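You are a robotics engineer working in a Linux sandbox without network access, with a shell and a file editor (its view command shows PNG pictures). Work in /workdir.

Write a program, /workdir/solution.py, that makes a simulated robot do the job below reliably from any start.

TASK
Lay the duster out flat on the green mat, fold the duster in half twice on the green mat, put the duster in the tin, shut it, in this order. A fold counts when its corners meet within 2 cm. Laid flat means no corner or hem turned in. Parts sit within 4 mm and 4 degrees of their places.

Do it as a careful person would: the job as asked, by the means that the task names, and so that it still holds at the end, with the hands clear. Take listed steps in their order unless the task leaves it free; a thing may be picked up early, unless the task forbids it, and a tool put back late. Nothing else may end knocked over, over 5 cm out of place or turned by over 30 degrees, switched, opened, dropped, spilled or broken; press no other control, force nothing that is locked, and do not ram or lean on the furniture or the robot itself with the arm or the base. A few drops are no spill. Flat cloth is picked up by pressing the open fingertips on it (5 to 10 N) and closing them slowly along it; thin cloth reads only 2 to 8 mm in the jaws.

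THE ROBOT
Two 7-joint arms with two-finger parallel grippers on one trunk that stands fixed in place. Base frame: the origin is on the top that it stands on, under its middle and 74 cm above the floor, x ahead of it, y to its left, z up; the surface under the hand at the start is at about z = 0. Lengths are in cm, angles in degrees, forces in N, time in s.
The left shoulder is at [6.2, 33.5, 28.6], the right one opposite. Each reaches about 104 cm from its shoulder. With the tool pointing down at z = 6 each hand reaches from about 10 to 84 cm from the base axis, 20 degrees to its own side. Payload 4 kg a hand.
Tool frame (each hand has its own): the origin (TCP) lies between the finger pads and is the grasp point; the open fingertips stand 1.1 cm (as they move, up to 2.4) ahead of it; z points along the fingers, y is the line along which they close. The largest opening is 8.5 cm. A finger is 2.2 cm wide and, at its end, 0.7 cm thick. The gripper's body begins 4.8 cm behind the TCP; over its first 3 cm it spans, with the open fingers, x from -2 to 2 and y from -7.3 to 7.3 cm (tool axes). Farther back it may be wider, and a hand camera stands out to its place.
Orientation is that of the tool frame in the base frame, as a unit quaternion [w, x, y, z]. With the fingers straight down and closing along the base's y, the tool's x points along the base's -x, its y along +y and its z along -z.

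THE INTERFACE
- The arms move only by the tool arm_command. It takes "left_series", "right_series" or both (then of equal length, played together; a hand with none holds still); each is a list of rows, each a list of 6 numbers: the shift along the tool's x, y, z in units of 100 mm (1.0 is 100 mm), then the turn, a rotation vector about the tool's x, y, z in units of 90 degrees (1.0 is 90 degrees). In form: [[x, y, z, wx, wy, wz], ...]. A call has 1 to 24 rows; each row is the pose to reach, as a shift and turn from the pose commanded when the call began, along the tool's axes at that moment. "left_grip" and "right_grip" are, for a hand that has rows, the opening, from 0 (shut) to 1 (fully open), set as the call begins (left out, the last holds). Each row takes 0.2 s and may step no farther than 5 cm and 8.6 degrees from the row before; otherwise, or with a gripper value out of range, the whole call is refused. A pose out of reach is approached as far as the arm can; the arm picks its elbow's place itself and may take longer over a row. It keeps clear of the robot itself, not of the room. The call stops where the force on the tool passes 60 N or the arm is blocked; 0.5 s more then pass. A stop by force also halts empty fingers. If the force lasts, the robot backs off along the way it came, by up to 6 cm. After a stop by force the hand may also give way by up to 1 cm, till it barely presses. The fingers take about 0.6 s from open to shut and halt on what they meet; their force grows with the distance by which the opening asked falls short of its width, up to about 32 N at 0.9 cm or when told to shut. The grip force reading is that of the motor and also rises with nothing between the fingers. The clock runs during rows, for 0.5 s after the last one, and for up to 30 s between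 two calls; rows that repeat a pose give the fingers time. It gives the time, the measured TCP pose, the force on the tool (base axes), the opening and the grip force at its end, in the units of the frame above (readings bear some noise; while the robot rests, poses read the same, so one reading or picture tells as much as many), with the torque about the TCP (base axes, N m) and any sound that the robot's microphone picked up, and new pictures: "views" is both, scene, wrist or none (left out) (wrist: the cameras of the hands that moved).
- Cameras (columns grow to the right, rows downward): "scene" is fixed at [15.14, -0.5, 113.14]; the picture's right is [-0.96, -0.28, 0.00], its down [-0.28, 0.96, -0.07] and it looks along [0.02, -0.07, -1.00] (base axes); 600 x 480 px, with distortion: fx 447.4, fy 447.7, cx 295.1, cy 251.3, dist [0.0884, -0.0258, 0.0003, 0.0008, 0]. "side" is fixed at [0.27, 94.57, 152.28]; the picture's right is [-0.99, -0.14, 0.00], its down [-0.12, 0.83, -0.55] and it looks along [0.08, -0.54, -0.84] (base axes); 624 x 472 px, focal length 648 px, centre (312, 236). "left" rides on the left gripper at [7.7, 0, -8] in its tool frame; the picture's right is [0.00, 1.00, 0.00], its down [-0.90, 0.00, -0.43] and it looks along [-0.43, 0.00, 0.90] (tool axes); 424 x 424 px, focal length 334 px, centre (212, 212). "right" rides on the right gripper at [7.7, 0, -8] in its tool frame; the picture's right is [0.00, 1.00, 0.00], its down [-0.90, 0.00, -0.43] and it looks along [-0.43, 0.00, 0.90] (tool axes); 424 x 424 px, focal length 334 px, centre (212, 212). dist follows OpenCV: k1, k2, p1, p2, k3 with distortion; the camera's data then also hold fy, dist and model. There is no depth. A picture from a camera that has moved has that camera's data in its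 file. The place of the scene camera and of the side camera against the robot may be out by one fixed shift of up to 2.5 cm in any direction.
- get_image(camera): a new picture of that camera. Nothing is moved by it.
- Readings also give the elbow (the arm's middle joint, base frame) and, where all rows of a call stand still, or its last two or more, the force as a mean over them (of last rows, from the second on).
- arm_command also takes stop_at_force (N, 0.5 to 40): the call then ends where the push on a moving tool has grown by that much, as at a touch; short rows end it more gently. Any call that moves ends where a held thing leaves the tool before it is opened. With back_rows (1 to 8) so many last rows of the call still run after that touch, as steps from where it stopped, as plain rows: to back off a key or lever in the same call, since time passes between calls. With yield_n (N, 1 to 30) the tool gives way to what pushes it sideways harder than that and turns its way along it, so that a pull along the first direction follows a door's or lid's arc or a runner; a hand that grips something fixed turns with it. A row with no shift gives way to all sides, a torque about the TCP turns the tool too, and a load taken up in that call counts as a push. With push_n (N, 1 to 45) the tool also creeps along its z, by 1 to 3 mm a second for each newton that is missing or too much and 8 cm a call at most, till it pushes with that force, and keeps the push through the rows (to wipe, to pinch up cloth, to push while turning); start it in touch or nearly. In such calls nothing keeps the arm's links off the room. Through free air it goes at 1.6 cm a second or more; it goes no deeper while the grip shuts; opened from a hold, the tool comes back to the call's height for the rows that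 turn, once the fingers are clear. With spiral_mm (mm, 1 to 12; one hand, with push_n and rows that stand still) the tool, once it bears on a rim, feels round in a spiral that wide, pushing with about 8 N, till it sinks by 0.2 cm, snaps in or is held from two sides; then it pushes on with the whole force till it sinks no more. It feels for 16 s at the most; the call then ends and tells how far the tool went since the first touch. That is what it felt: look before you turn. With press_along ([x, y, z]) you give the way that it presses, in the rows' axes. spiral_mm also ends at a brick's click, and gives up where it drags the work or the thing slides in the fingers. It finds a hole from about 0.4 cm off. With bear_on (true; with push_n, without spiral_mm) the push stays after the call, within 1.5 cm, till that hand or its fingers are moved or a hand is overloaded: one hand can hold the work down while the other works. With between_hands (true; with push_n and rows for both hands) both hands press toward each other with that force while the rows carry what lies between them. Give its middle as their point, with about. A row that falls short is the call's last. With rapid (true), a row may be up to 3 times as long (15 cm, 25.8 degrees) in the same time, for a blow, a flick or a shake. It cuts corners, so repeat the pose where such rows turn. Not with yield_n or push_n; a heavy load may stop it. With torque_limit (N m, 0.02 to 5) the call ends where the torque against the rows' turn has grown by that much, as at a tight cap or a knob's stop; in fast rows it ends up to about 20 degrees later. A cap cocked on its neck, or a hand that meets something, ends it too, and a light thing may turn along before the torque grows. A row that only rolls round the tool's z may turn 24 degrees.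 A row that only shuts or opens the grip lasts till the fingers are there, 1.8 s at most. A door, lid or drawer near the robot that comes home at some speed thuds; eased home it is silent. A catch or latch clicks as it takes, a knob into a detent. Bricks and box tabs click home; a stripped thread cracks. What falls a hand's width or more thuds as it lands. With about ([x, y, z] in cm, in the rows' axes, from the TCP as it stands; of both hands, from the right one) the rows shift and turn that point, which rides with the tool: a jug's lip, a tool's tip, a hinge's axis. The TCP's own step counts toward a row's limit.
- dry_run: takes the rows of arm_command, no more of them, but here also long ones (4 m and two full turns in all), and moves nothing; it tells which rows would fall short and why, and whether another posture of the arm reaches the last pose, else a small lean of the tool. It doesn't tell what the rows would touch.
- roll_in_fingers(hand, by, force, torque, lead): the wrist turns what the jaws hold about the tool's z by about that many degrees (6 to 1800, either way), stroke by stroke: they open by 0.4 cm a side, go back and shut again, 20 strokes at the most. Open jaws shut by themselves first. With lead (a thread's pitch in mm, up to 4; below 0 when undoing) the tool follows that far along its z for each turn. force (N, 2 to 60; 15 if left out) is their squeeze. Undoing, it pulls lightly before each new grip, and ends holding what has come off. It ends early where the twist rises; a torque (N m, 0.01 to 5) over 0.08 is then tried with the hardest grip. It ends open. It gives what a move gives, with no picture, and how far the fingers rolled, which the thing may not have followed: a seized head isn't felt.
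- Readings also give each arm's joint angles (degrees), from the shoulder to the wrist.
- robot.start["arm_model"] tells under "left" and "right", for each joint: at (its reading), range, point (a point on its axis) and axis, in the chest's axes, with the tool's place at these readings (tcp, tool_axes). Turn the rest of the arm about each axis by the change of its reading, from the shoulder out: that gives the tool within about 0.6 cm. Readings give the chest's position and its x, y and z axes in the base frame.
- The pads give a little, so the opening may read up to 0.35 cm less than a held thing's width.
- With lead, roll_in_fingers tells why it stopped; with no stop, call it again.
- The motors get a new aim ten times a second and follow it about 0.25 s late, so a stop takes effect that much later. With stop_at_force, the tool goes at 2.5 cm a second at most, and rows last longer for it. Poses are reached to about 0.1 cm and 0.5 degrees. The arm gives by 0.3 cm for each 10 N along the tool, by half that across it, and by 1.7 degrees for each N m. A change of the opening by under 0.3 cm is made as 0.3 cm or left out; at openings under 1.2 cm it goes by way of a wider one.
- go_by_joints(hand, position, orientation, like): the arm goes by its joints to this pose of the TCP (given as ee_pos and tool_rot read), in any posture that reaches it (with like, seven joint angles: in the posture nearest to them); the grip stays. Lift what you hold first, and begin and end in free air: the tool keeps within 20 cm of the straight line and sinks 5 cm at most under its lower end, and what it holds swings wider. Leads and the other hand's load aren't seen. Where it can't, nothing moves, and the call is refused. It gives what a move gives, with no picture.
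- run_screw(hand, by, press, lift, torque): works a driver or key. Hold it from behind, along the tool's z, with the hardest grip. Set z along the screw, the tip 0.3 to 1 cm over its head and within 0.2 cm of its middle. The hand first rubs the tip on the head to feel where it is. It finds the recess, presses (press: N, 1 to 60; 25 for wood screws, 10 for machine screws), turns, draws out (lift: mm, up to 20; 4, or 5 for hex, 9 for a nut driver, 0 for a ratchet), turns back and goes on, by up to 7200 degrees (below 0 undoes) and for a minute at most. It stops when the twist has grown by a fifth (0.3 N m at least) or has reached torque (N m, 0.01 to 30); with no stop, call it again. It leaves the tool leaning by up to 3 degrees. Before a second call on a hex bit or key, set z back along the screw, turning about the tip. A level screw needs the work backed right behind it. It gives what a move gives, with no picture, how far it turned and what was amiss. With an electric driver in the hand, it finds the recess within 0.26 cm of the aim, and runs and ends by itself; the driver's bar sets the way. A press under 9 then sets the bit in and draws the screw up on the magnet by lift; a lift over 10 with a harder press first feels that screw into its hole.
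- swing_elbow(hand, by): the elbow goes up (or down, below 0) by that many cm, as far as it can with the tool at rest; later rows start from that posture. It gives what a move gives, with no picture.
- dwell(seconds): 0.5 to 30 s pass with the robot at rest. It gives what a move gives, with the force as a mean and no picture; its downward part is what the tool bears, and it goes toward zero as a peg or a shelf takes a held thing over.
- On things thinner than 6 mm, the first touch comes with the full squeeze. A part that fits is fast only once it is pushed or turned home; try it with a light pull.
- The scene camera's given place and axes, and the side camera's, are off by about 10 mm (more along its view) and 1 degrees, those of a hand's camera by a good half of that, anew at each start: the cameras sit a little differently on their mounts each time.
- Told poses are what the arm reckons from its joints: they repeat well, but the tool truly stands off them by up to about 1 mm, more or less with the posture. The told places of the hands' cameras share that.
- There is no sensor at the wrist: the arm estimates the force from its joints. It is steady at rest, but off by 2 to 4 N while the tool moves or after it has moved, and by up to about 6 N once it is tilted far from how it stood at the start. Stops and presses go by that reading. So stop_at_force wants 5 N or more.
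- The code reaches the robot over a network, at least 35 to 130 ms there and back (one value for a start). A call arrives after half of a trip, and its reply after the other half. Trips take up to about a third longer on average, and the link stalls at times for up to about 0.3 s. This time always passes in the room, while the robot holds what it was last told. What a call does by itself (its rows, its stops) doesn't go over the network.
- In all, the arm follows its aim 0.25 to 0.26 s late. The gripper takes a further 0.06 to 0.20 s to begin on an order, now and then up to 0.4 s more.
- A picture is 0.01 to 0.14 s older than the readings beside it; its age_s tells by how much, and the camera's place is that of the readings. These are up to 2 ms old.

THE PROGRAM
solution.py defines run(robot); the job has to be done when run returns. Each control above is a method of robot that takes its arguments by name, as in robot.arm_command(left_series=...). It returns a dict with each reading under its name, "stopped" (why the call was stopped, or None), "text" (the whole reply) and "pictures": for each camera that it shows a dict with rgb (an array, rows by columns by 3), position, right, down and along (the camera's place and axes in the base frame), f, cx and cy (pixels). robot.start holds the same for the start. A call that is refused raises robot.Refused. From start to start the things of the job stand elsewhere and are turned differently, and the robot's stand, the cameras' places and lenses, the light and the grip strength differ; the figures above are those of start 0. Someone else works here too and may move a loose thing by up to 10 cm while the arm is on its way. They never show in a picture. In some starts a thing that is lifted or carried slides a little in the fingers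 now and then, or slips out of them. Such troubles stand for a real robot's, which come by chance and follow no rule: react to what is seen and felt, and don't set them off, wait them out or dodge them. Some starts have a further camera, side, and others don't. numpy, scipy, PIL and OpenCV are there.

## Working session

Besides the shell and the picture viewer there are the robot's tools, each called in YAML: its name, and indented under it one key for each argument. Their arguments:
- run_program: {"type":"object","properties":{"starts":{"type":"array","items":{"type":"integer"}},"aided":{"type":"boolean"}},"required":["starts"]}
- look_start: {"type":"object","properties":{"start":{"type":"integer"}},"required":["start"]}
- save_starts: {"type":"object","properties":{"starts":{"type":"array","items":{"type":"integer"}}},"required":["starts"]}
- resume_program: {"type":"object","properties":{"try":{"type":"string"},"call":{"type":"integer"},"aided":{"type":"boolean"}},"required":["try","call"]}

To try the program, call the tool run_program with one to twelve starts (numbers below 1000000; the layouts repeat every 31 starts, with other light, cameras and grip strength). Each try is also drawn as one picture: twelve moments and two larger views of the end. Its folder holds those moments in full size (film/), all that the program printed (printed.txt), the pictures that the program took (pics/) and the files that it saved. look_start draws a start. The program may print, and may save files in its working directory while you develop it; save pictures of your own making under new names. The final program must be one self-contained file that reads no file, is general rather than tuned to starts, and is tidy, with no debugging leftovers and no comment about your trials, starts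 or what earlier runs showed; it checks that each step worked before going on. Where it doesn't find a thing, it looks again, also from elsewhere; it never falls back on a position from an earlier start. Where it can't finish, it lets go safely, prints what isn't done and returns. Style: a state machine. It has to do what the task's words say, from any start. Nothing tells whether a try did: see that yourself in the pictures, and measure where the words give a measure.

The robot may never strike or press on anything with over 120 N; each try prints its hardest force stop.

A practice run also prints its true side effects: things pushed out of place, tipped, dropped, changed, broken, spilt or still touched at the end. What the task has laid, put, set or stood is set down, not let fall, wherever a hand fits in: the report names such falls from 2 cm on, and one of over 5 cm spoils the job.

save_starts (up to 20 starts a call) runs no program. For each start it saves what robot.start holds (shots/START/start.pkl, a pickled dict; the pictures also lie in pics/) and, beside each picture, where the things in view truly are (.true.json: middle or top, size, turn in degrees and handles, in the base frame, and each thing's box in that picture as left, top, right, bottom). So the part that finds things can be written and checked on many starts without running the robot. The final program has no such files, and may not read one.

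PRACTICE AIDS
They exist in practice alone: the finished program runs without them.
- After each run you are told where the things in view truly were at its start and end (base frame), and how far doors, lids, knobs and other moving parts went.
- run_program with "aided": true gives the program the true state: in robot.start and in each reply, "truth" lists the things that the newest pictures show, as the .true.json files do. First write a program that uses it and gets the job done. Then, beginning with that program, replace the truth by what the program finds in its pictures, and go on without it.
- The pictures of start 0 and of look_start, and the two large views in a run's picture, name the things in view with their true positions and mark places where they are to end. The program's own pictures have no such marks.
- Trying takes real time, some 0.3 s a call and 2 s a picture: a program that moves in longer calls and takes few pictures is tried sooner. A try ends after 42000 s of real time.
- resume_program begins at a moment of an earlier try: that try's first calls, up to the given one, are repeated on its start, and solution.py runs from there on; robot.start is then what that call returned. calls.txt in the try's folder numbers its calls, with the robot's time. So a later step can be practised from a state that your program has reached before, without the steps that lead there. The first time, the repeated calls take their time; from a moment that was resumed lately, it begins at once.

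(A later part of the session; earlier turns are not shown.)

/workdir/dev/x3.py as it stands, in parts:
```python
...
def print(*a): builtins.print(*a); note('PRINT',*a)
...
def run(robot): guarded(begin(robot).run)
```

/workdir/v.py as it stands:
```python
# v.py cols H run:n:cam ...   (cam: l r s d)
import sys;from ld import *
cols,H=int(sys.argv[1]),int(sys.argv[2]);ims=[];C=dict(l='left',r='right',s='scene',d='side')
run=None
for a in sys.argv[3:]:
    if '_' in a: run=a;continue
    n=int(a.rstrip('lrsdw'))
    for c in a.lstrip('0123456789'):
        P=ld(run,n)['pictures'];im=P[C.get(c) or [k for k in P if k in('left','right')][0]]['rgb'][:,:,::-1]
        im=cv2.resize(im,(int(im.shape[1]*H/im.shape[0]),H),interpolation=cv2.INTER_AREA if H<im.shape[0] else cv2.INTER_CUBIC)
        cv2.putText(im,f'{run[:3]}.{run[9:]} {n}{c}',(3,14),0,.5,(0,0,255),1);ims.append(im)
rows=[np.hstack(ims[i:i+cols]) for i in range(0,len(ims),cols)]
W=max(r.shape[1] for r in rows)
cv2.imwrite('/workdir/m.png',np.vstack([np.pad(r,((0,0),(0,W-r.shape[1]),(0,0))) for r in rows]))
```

```bash
cd /workdir; python3 - <<'E'
import re
for s in (22,18):
    t=r=0
    for l in open(f'runs/032_start{s}/log.txt'):
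        m=re.match(r'(\d+) \w+ t=(\S+) real=(\d+)',l)
        if m and m[2]!='None': n,t,r=int(m[1]),float(m[2]),int(m[3])
        if l.startswith('STATE') or re.match(r'>> (drag|lay|place|smooth)',l): print(l.split()[1],n if t else 0,t,r,end=' | ')
    print()
E
diff dev_031/arms.py dev/arms.py | head -80; grep -n "^AT_\|^ON_\|^Pinch" dev_031/hands.py; cat dev_031/fold.py | sed -n 5,14p
```

```text
find_things 0 0 0 | make_room 21 57.0 113 | make_room 30 73.1 156 | spread 32 75.8 164 | drag 37 91.3 200 | spread 51 117.0 398 | lay 55 130.5 428 | spread 86 196.2 898 | place 91 207.9 929 | spread 99 225.4 1006 | fold_once 101 230.8 1019 | fold_twice 128 281.5 1509 | check_folds 153 328.0 1883 | put_back 158 340.7 1918 | put_back 167 357.4 1973 | stow 169 360.1 1979 | check_tin 195 422.6 2622 | 
find_things 0 0 0 | make_room 21 56.4 115 | make_room 30 72.9 161 | make_room 39 87.6 201 | spread 41 90.3 208 | drag 46 107.2 250 | spread 60 133.0 443 | lay 65 145.3 470 | spread 96 210.9 982 | place 99 221.4 1012 | spread 107 239.6 1092 | fold_once 109 244.9 1104 | fold_twice 136 297.5 1580 | check_folds 162 350.3 2003 | put_back 167 363.8 2031 | put_back 176 383.3 2080 | stow 178 386.1 2087 | check_tin 249 497.5 3347 | 
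137c137,153
<     def pinch(self, hand, p, opening, push, inward=None, layers=0.0):
---
>     def tilt_onto_mat(self, hand, across, push):
>         """Tilts a hand whose one finger bears on layers till the other, beside them, just stands on the mat."""
>         def tilt():
>             return -self.where(hand)[4:] @ across
> 
>         def tilt_to(angle):
>             rows = self.trace({hand: self.where(hand) + pose((0, 0), 0, 0, tilt() - angle, heading(across))}, turn=4)[hand]
>             self.press(hand, [*rows, rows[-1], rows[-1]], push)
> 
>         half = self.width(hand) / 2
>         layers = self.where(hand)[2] + half * np.radians(tilt())
>         tilt_to(np.degrees(0.55 / half))
>         layers -= self.where(hand)[2] - (half + FINGER) * np.radians(tilt())
>         tilt_to(np.degrees(np.clip(layers, 0.15, 1.0) / (2 * half + FINGER - 0.4)))
>         return layers
> 
>     def pinch(self, hand, p, opening, push, inward=None):
140c156
<         If inward is given, the finger on that side stays where it is, on layers (cm) that lie above the other finger.
---
>         If inward is given, the finger on that side pins all layers and the other pushes their edges up to it.
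142,150c158,166
<         def tilt(width):
<             return pose((0, 0), 0, 0, -np.degrees(layers / (width + FINGER)), heading(across))
< 
<         across = unit(p[3] + 90) * (0 if inward is None else np.sign(unit(p[3] + 90) @ unit(inward)))
<         zero = self.bear_on(hand, p + tilt(opening), opening, push)
<         for width in np.linspace(opening, 1.4, 2 if inward is None else 5)[1:]:
<             row = self.where(hand) + pose(across * (self.width(hand) - width) / 2, 0, 0) + tilt(width) - tilt(self.width(hand))
<             self.press(hand, [row] * 3, zero + push, grip={hand: width})
<         self.press(hand, [self.where(hand)] * 3, zero + 4, grip={hand: 0.5})
---
>         zero, across, widths = self.bear_on(hand, p, opening, push), np.zeros(2), [1.4]
>         if inward is not None:
>             across = unit(p[3] + 90) * np.sign(unit(p[3] + 90) @ unit(inward))
>             self.tilt_onto_mat(hand, across, zero + push)
>         if inward is not None or opening > 5:
>             widths = np.linspace(opening, 1.4, round(opening + 0.6))[1:]
>         for width, force in [(width, push) for width in widths] + [(0.5, 4)]:
>             shift = across * (self.width(hand) - max(width, 0.8)) / 2
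>             self.press(hand, [self.where(hand) + pose(shift, 0, 0)] * 3, zero + force, grip={hand: width})
8:Pinch = namedtuple("Pinch", "depth opening push askew beside layers", defaults=[0, False, 0.0])
9:ON_TOP = Pinch(3.0, 3.6, 7.5)
10:AT_HEM = Pinch(2.0, 3.6, 7.5)
11:AT_CORNER = Pinch(1.7, 4.0, 7.0, 45, True)
12:AT_STRIP = Pinch(1.4, 4.4, 8.0, 90, True, 0.33)
13:AT_PACKET = Pinch(1.3, 4.6, 9.0, 90, True, 0.65)
# Distance before the end, height and lean of the hands while they lay the hanging halves down.
DRAPE_PATH = ((19, 15, 15), (18, 12.3, 15), (14, 11, 15), (7, 5.5, 20), (0, 1.0, 25))
# Where the hands end that, against the mat's middle.
DRAPE_END = np.array([14.3, -1.9])
# Share of the way, height and lean of the hand that takes one end of the strip over to the other.
FLIP_PATH = ((0.08, 3.5, -7), (0.3, 8, -3), (0.52, 10.3, 3), (0.78, 8.3, 17), (0.94, 4.8, 31), (1, 2.3, 35))
# Distance, height and lean of the open hand that then strokes the end down.
FLIP_STROKE = ((1.5, 1.6, 21), (3, 1.2, 7), (6, 1.1, 0))
FLIP_FLOP = 4.8
```

```bash
cd /workdir; for s in 7 10 18 20 21; do grep -E "^[0-9]+ .*'both'|^STATE (check_folds|fold_twice)" runs/032_start$s/log.txt | awk '{printf "%s ", ($1=="STATE")? $2 : $1}' | sed 's/.*check_folds//'; echo; done; cat > z.py <<'E'
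# z.py cols run n n ... : zoom on the jaws
import sys;from ld import *
cols=int(sys.argv[1]);ims=[]
for a in sys.argv[2:]:
    if '_' in a: run=a;continue
    d=ld(run,int(a));P=d['pictures'];c=[k for k in P if k in('left','right')][0]
    im=cv2.resize(P[c]['rgb'][170:424,105:320,::-1],None,fx=1.85,fy=1.85,interpolation=cv2.INTER_CUBIC)
    im=np.uint8(255*(im/255.)**.7)
    cv2.putText(im,f"{run[:3]}.{run[9:]} {a} w{d[c+'_grip_width']}",(3,14),0,.5,(0,0,255),1);ims.append(im)
while len(ims)%cols: ims.append(0*ims[0])
cv2.imwrite('/workdir/m.png',np.vstack([np.hstack(ims[i:i+cols]) for i in range(0,len(ims),cols)]))
E
```

```text
 183 184 185 208 209 210 229 230 231 250 251 252 253 255 256 257 
 195 196 197 218 219 220 237 238 239 256 257 258 259 261 262 263 
 173 174 175 199 200 201 220 221 222 241 242 243 244 246 247 248 
 180 181 182 204 205 206 223 224 225 242 243 244 245 247 248 249 
 230 231 232 254 255 256 273 274 275 292 293 294 295 297 298 299 
```

```bash
cd /workdir; python3 z.py 5 032_start7 208 250 032_start9 222 260 032_start18 199 241 243 032_start20 204 242 032_start10 218 256 258 032_start21 254 292 294 && echo ok
```

```text
ok
```

View /workdir/m.png

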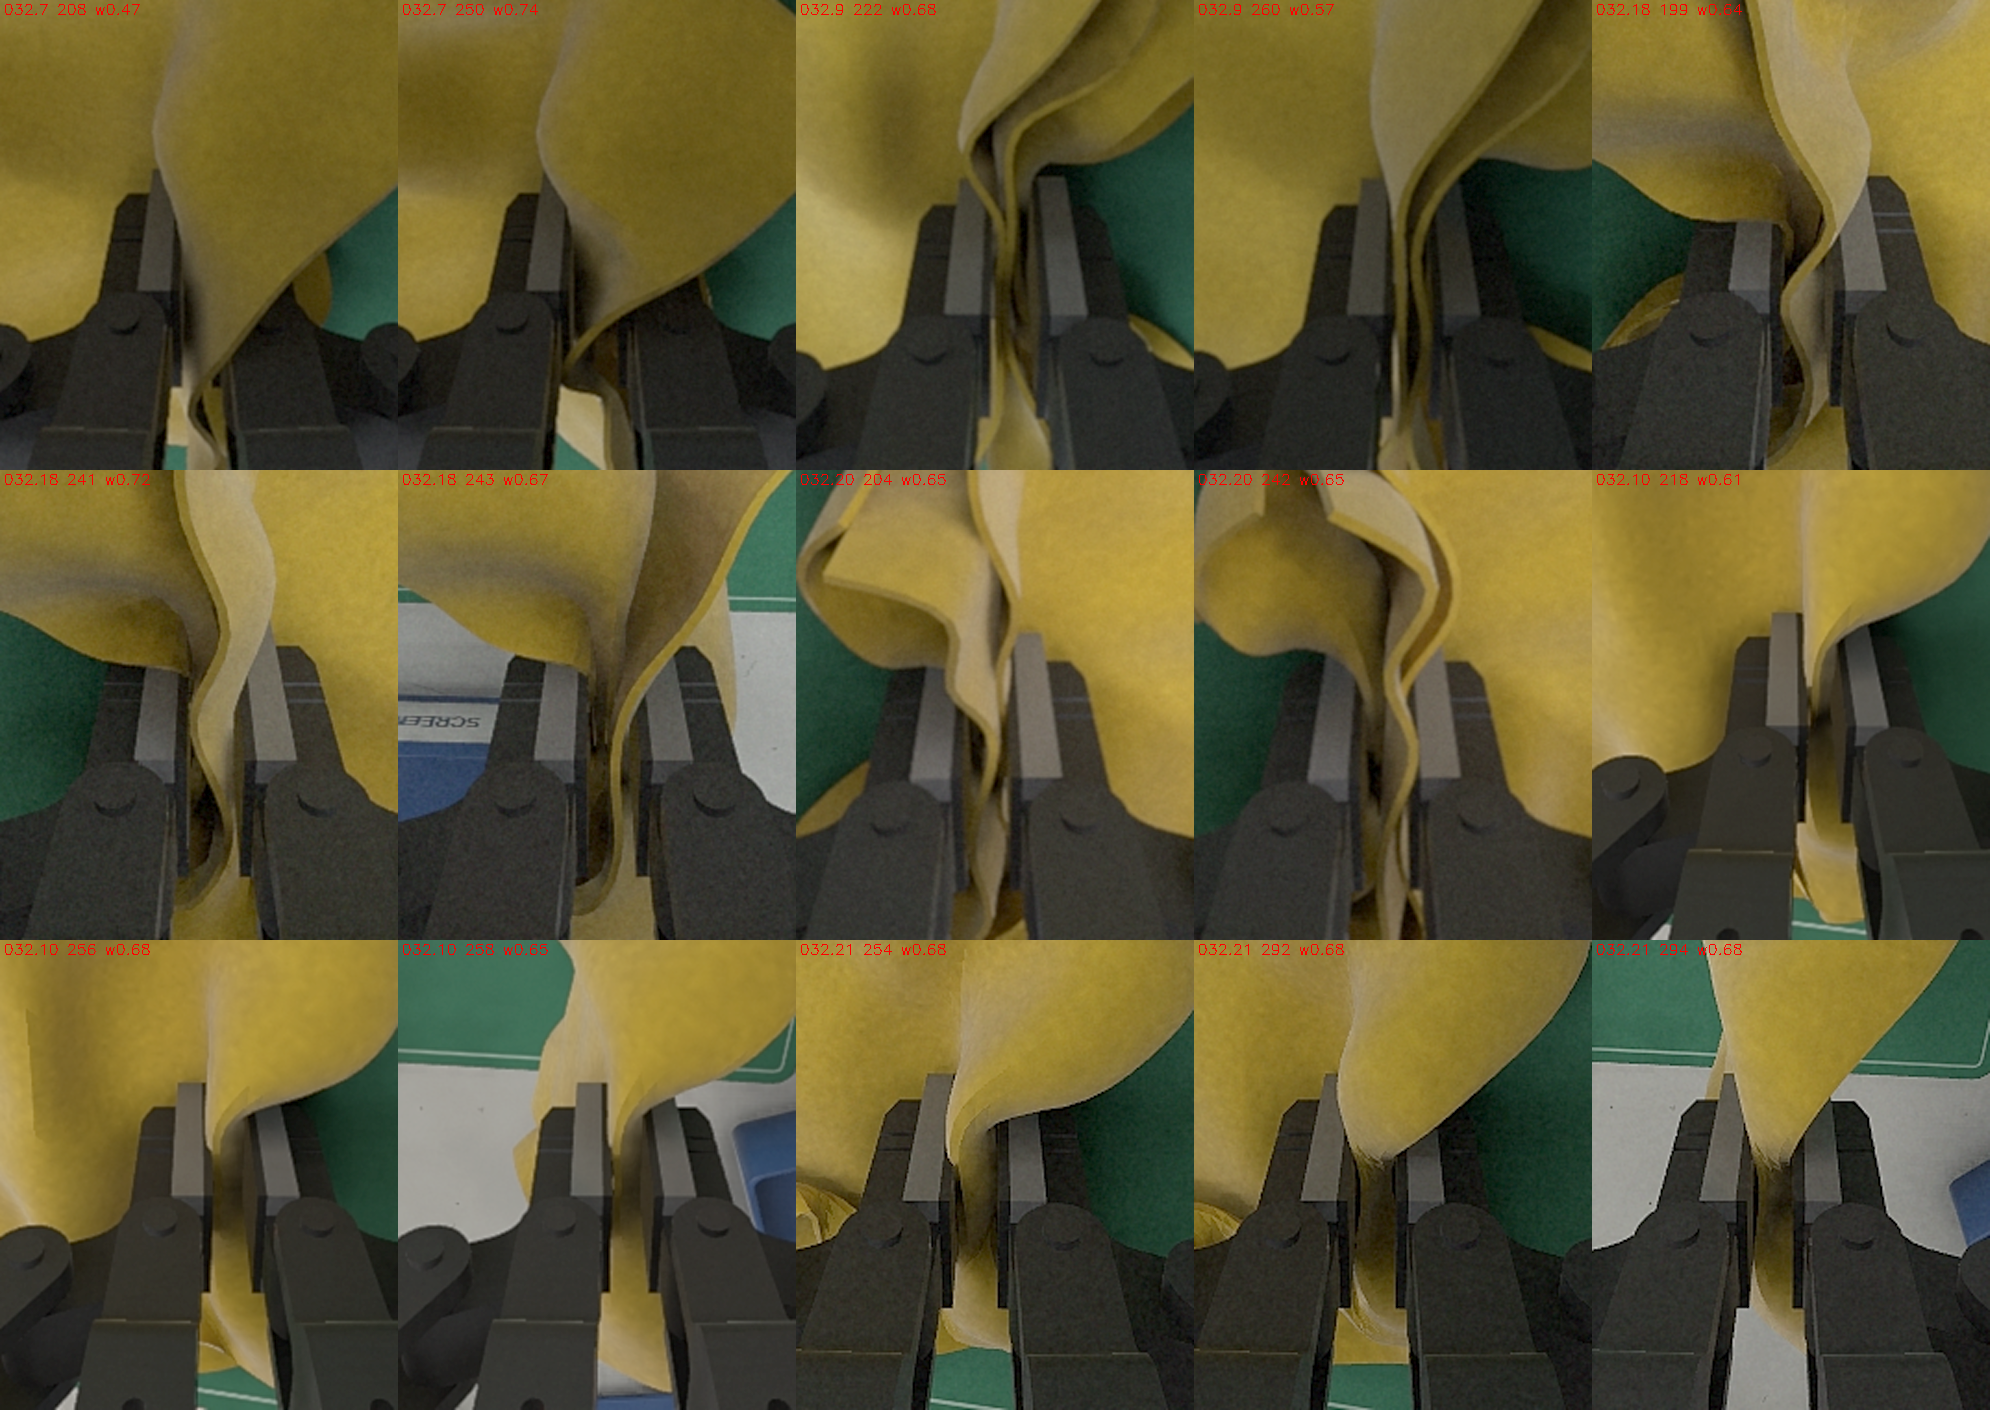

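```bash
cd /workdir; python3 v.py 6 330 032_start7 260w 032_start9 270w 032_start10 266w 032_start11 216w 032_start12 240w 032_start17 212w 032_start18 251w 032_start20 252w 032_start21 302w 032_start22 197w 032_start10 259w 261w 262w 263w 032_start21 295w 297w 298w 299w; for s in 10 21 12 18; do echo $s; awk '/^STATE stow/{p=1} p&&/^[0-9]+ /{n=$1} p&&/^    T/{print n,$0}' runs/032_start$s/log.txt | cut -c1-110 | sed -n '1p;$p' ; done
```

```text
10
202     T [[17.0, 1.4, 0.3], [16.8, 1.9, 0.4], [18.9, 0.3, 1.8], [18.9, 1.8, 2.2]] top 2.5 open 0.26 
266     T [[33.8, -6.1, 0.5], [33.6, -6.3, 0.6], [32.4, -9.8, 1.2], [34.3, -7.4, 1.6]] top 2.7 open 0.28 
21
238     T [[17.1, 1.1, 0.3], [17.0, 1.4, 0.4], [18.4, 0.7, 1.3], [19.3, 4.6, 4.6]] top 4.6 open 0.27 
302     T [[35.8, -8.2, 0.5], [35.6, -8.3, 0.7], [36.1, -10.5, 1.0], [37.5, -9.1, 1.1]] top 2.7 open 0.27 
12
212     T [[17.0, 1.3, 0.3], [16.9, 0.9, 0.6], [17.3, -0.9, 0.8], [17.2, 0.3, 2.3]] top 2.3 open 0.27 
240     T [[42.1, -18.6, 0.5], [42.8, -19.0, 0.5], [43.2, -21.6, 0.5], [42.1, -21.2, 1.2]] top 2.8 open 0.26 
18
181     T [[16.9, 1.4, 0.3], [16.8, 1.1, 0.5], [16.9, 0.2, 0.9], [16.9, 3.6, 1.1]] top 3.6 open 0.27 
251     T [[42.9, -3.2, 0.5], [43.0, -4.3, 0.5], [42.7, -5.4, 0.5], [41.2, -3.0, 1.2]] top 3.1 open 0.25 
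```

View /workdir/m.png

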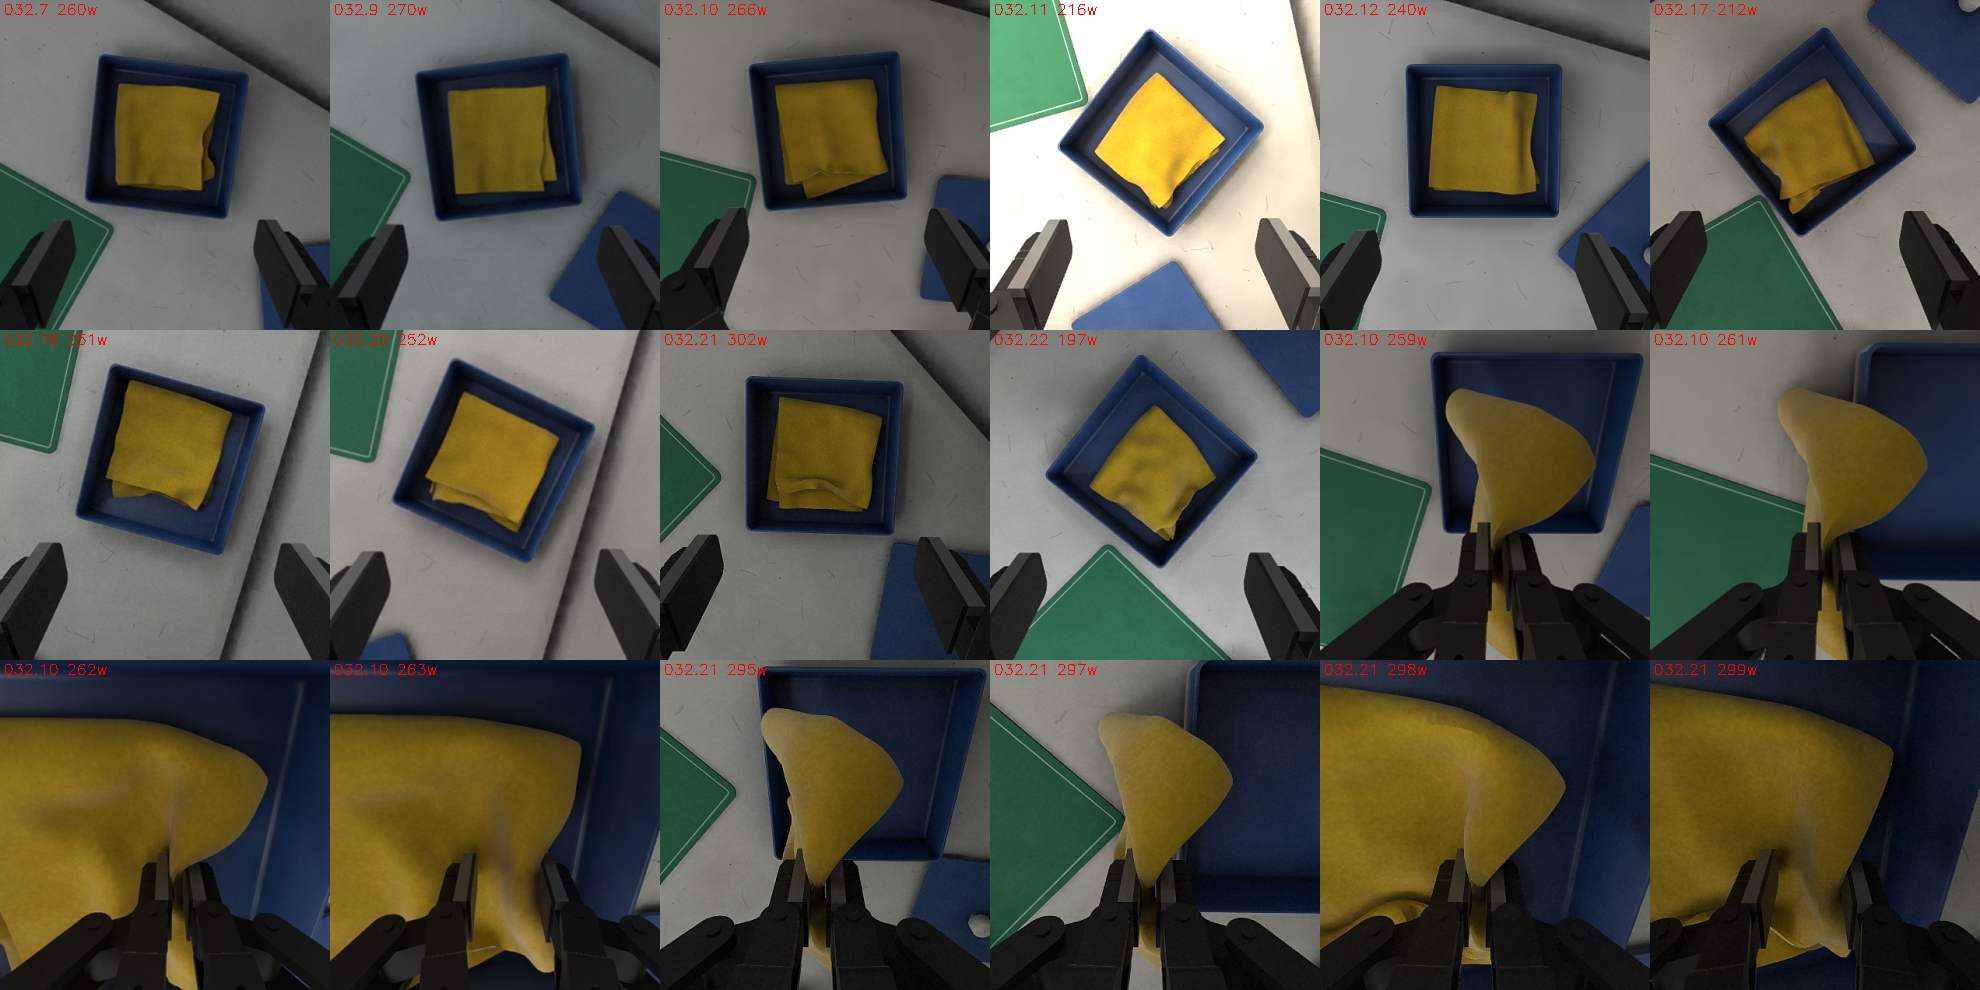

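```bash
cd /workdir; cat dev/lid1.py mk.sh ff.sh; cat dev/fake.py | head -100; cat lg.py | head -40; ls runs/032_start10/*.pk
```

```text
def lidtest(job):
    sc,a=job.scene,job.arms; n=startno()
    job.find_things()
    if n in (1,8):
        while job.make_room()!='spread': pass
        sc.duster=np.array([23.,23.])
        while job.put_back()!='stow': pass
    off={0:(0,0,0),1:(0,0,0),2:(.15,0,0),3:(.3,0,0),4:(.3,.3,0),5:(0,0,2),8:(0,0,0),19:(0,.5,0),20:(0,0,4)}.get(n,(0,0,0))
    sc.measure(sc.tin); note('tin',fmt(sc.tin),ROBOT.truth['tin']); sc.measure(sc.lid); note('lid',fmt(sc.lid),ROBOT.truth['tin lid'])
    sc.tin.centre=sc.tin.centre+np.array(off[:2])@sc.tin.axes(); sc.tin.yaw+=off[2]
    put_lid_on(a,sc); job.eyes.look('right',sc.tin.centre,32,12); note(ROBOT.truth['tin'],ROBOT.truth['tin lid'])
def run(robot): guarded(lidtest,begin(robot))
cd /workdir/dev; cat core.py sight.py cloth.py arms.py eyes.py scene.py hands.py flat.py fold.py tin.py main.py > ../final.py
if [ -n "$1" ]; then cat ../final.py spy.py x3.py $1.py > ../solution.py; else cp ../final.py ../solution.py; fi; cd ..; python3 -m py_compile solution.py
for n in "$@"; do (V=1 timeout 550 python3 dev/fake.py $n 2>&1 | grep -v '^[0-9]' | sed 's/^STATE //' | cut -c1-150 | uniq | tail -22 | tr '\n' ';' > /tmp/f$n.txt) & done; wait; for n in "$@"; do echo "[$n] $(cat /tmp/f$n.txt)"; done
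# kinematic stand-in for the robot with a crude renderer, to check plans offline:  fake.py LAYOUT
import numpy as np,pickle,copy,sys,cv2,json,time
from scipy.spatial.transform import Rotation as Rot
class Fake:
    class Refused(Exception): pass
    def __init__(s,n,S,flat=None):
        s.S=S; start=pickle.load(open(f'/workdir/shots/{n}/start.pkl','rb')); T={t['name']:t for t in json.load(open(f'/workdir/shots/{n}/pics/000_scene.true.json'))['things']}
        s.pics=start['pictures']; s.r={k:v for k,v in start.items() if k not in('pictures','arm_model')}; s.r.update(stopped=None,text=''); s.t=0
        s.tin=S.Rect(T['tin']['centre'],T['tin']['yaw'],18.6,5); s.lid=S.Rect(T['tin lid']['centre'],T['tin lid']['yaw'],18.8,1.5)
        c=np.array(T['duster']['own_corners'])[:,:2]; d=c[3]-c[2]; d/=np.linalg.norm(d); n_=np.array([d[1],-d[0]]); m=(c[2]+c[3])/2
        s.poly=np.array([c[2],c[2]+6*(d+n_),m+7*n_,c[3]+6*(n_-d),c[3],c[3]-6*(n_+d),m-8*n_,c[2]+6*(d-n_)]); s.own=[6,7,0,4]
        if flat: s.poly=S.Rect(flat[:2],flat[2],flat[3:5]).corners(); s.own=[0,1,2,3]
        s.rng=np.random.default_rng(n); s.held={}; s.start=s.reply(['scene','left','right'])
    def picture(s,c):
        S=s.S; p=dict(s.pics[c])
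        if c in S.HANDS:
            P,R=s.tcp(c); p.update(position=(P+R@[7.7,0,-8]).tolist(),right=R[:,1].tolist(),down=(R@[-.9026,0,-.4305]).tolist(),along=(R@[-.4305,0,.9026]).tolist())
        p.pop('dist',None); H,W=p['rgb'].shape[:2]; v,u=np.indices((H,W)); A=np.array([p['right'],p['down'],p['along']])
        ray=np.dstack([(u-p['cx'])/p['f'],(v-p['cy'])/p.get('fy',p['f']),np.ones((H,W))])@A; o=np.array(p['position'])
        g=lambda z:o[:2]+ray[...,:2]*((z-o[2])/np.minimum(ray[...,2:],-1e-3))
        im=np.full((H,W,3),150,np.uint8); im[S.Rect((15,17),0,(36.6,37.6)).outside(g(.2))<0]=(40,100,65)
        for z in(0,2.5,5): im[s.tin.outside(g(z))<0]=(30,50,105)
        G=np.zeros((1400,1400),np.uint8); cv2.fillPoly(G,[np.int32((s.poly+60)*10)],1); q=np.clip((g(.3)+60)*10+.5,0,1399).astype(int); im[(G[q[...,1],q[...,0]]>0)&((s.tin.outside(g(5))<-.5)|(s.tin.outside(s.poly.mean(0))>0))]=(170,130,20)
        for z in(s.lid.top-1.5,s.lid.top): im[s.lid.outside(g(z))<0]=(30,50,105)
        im[np.linalg.norm(g(s.lid.top+1.2)-s.lid.centre,axis=-1)<1.4]=160
        p['rgb']=im; return p
    def tcp(s,h): w,x,y,z=s.r[h+'_tool_rot']; return np.array(s.r[h+'_ee_pos']),Rot.from_quat([x,y,z,w]).as_matrix()
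    def where(s,h): a=s.S.Arms.__new__(s.S.Arms); a.reading=s.r; return a.where(h)
    def reply(s,cams):
        s.r['time']=round(s.t,1)
        return dict(copy.deepcopy(s.r),pictures={c:s.picture(c) for c in cams},truth=[dict(name='duster',centre=s.poly.mean(0).tolist(),own_corners=np.c_[s.poly[s.own],[.3]*4].round(1).tolist(),top_z=1,lies_open=.5),dict(name='tin',top=0)]+[dict(name=k,centre=b.centre.round(2).tolist(),yaw=b.yaw,tilt=0) for k,b in(('tin',s.tin),('tin lid',s.lid))] if cams else [])
    def _set(s,h,p,R):
        S=s.S; x,y,z,w=Rot.from_matrix(R).as_quat(); s.r[h+'_ee_pos']=p.round(2).tolist(); s.r[h+'_tool_rot']=[w,x,y,z]
        q,e,_=S.posture(h,s.where(h)); s.r[h+'_joint angles']=(q[0]*S.MIRROR[h]).tolist(); s.r[h+'_elbow']=e[0].tolist()
    def arm_command(s,**k):
        S=s.S; s.top=0; s.r['stopped']=None; hs=[h for h in S.HANDS if h+'_series' in k]; old={h:s.where(h) for h in hs}
        for h in hs:
            rows=np.array(k[h+'_series']); p,R=s.tcp(h); z=np.vstack([np.zeros(6),rows]); m=3 if k.get('rapid') else 1
            Q=Rot.from_rotvec(z[:,3:]*90,degrees=True); w=old[h]
            if len(rows)>24 or np.linalg.norm(np.diff(z[:,:3],axis=0),axis=1).max()>.5*m or np.degrees((Q[:-1].inv()*Q[1:]).magnitude()).max()>8.6*m: raise s.Refused('step')
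            if h+'_grip' in k:
                s.r[h+'_grip_width']=k[h+'_grip']*8.5
                if k[h+'_grip']>.05: s.held.pop(h,None)
                elif h not in s.held:
                    if w[2]<1.2 and cv2.pointPolygonTest(np.float32(s.poly),tuple(map(float,w[:2])),True)>-.5: s.held[h]='poly'
                    elif np.linalg.norm(w[:2]-s.lid.centre)<1.5: s.held[h]='lid'
                    elif abs(s.tin.outside(w[:2]))<1.5: s.held[h]='tin'
                if h in s.held: s.r[h+'_grip_width']=dict(poly=1.2 if cv2.contourArea(np.float32(s.poly))<450 and len(s.poly)==4 else .22,tin=.4,lid=2.5)[s.held[h]]
            for r in rows: s._set(h,p+R@r[:3]*10,R@Rot.from_rotvec(r[3:]*90,degrees=True).as_matrix()); s.top=max(s.top,s.where(h)[2])
            floor={'tin':2.2,'lid':1.7+4.3*(S.dist(s.where(h)[:2],s.tin.centre)<3)}.get(s.held.get(h),.3)
            if 'stop_at_force' in k and s.where(h)[2]<floor: p,R=s.tcp(h); s._set(h,p+[0,0,floor-s.where(h)[2]],R); s.r['stopped']='force'
            if 'push_n' in k and h+'_grip' not in k and h not in s.held and S.dist(old[h][:2],s.where(h)[:2])>.5:
                w=s.where(h); t=np.radians(np.clip(w[3]-old[h][3],-2,9)); s.poly=(s.poly-old[h][:2])@np.array([[np.cos(t),np.sin(t)],[-np.sin(t),np.cos(t)]])+w[:2]
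        cloth=[h for h in s.held if s.held[h]=='poly']
        if len(cloth)==2 and len(hs)==2:
            a,b=s.where('left'),s.where('right'); m=(a+b)[:2]/2; d=(a-b)[:2]/S.dist(a[:2],b[:2]); n=np.array([d[1],-d[0]]); mv=m-(old['left']+old['right'])[:2]/2
            if abs(mv@n)>2: s.dirn=n*np.sign(mv@n)
            if max(a[2],b[2])>1.9 and abs(mv@n)>0: s.high=max(s.top,getattr(s,'high',0))
            wide=S.dist(a[:2],b[:2])>17; rnd=lambda k:s.rng.normal(size=2)*k
            if min(a[2],b[2])<3.8 and getattr(s,'high',0)>8:
                if s.high>28: r=S.Rect(m-9.4*s.dirn+rnd(1),S.heading(d)+rnd(3)[0],27.7)
                elif wide: r=S.Rect(m-5.2*s.dirn+rnd(.5),S.heading(d)+rnd(1.5)[0],(28,14.2))
                elif s.high>18: r=S.Rect(s.tin.centre,s.tin.yaw,14.2)
                else: r=S.Rect(m-5.2*s.dirn+rnd(.5),S.heading(d)+rnd(2)[0],14.2)
                s.poly=r.corners(); s.own=[0,1,2,3]; s.high=0
        else:
            for h in hs:
                if h in s.held:
                    w=s.where(h); t=np.radians(w[3]-old[h][3]); R=np.array([[np.cos(t),np.sin(t)],[-np.sin(t),np.cos(t)]])
                    if s.held[h]=='poly':
                        area=cv2.contourArea(np.float32(s.poly))
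                        if len(s.poly)==4 and area<250:
                            if s.tin.outside(w[:2])<0 and w[2]<4: s.poly=S.Rect(s.tin.centre,s.tin.yaw,14.2).corners()
                        elif len(s.poly)==4 and area<450:
                            if s.top>8 and 1.8<w[2]<4: s.poly=S.Rect(w[:2]+[0,2.2],0,14.2).corners()
                        elif len(cloth)==1 and S.dist(w[:2],old[h][:2])>12:
                            u=S.unit(-95+s.rng.normal()*8); v=np.array([-u[1],u[0]]); c=w[:2]
                            u=S.unit(-108+s.rng.normal()*5); v=np.array([-u[1],u[0]]); s.poly=np.array([c-2*u,c+8*u-4*v,c+22*u-9*v,c+36*u,c+20*u+16*v,c+14*u+10*v,c+9*u+5*v]); s.own=[0,2,3,4]
                    else:
                        b=getattr(s,s.held[h]); b.centre=(b.centre-old[h][:2])@R+w[:2]; b.yaw+=np.degrees(t)
                        if s.held[h]=='lid': b.top+=w[2]-old[h][2]
        s.t+=len(rows)*.2+.6; v=k.get('views','none')
        return s.reply((hs if v in('wrist','both') else [])+(['scene'] if v in('scene','both') else []))
    def go_by_joints(s,hand,position,orientation,like):
        w,x,y,z=orientation; s.r[hand+'_joint angles']=like; s._set(hand,np.array(position),Rot.from_quat([x,y,z,w]).as_matrix()); return s.reply([])
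    def dwell(s,seconds): s.t+=seconds; return s.reply([])
    def get_image(s,camera): r=s.reply([camera]); return dict(time=None,pictures=r['pictures'],text='',truth=r['truth'])
if __name__=='__main__':
    import os; sys.path.insert(0,'/workdir'); import solution as S
    n=int(sys.argv[1]); d=f'/workdir/runs/fake_start{n}'; os.system(f'rm -rf {d}; mkdir -p {d}'); os.chdir(d)
    f=Fake(n%31,S,[float(v) for v in sys.argv[2:]]); t=time.process_time(); S.run(f); print('sim',round(f.t),'cpu',round(time.process_time()-t))
# compact log: lg.py run from to
import sys,re
L=open(f'/workdir/runs/{sys.argv[1]}/log.txt').read().split('\n');a,b=int(sys.argv[2]),int(sys.argv[3]);n=0;out=''
for l in L:
    m=re.match(r'(\d+) \w+ t=(\S+) real=\d+ (\{.*?\})(.*)',l)
    if m:
        n=int(m[1])
        if a<=n<=b:
            o=re.sub(r"'views': '\w+',? ?|'position.*\]|[{}']",'',m[3]);o=re.sub(r'(\.\d\d)\d+',r'\1',o).replace('stop_at_force','saf').replace('_grip','')
            rest=re.sub(r"stopped in .*?force on the tool ch[^\[]*",'STOP ',m[4]); rest=re.sub(r"'hardest press.*",'',rest)
            out+=f"\n{n} t{m[2]} {o} "+rest.strip()[:200]
    elif a<=n<=b:
        if re.match(r'    [lr] ',l): out+=' |'+re.sub(r',| q .*','',l.strip()) if len(sys.argv)<5 else ' |'+l.strip().replace(',','')
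        elif l.startswith('  margin'): out+=' M'+l.split()[1]
        elif l.startswith('    T'): out+=' '+l.strip().replace(',','') if 'T' in __import__('os').environ else ''
        elif l.startswith('    B'): out+=' '+l.strip().replace(',','')
        else: out+='\n  # '+l[:260]
print(out)
runs/032_start10/state000.pk
runs/032_start10/state021.pk
runs/032_start10/state030.pk
runs/032_start10/state032.pk
runs/032_start10/state050.pk
runs/032_start10/state084.pk
runs/032_start10/state094.pk
runs/032_start10/state096.pk
runs/032_start10/state123.pk
runs/032_start10/state184.pk
runs/032_start10/state189.pk
runs/032_start10/state198.pk
runs/032_start10/state200.pk
runs/032_start10/state264.pk
```

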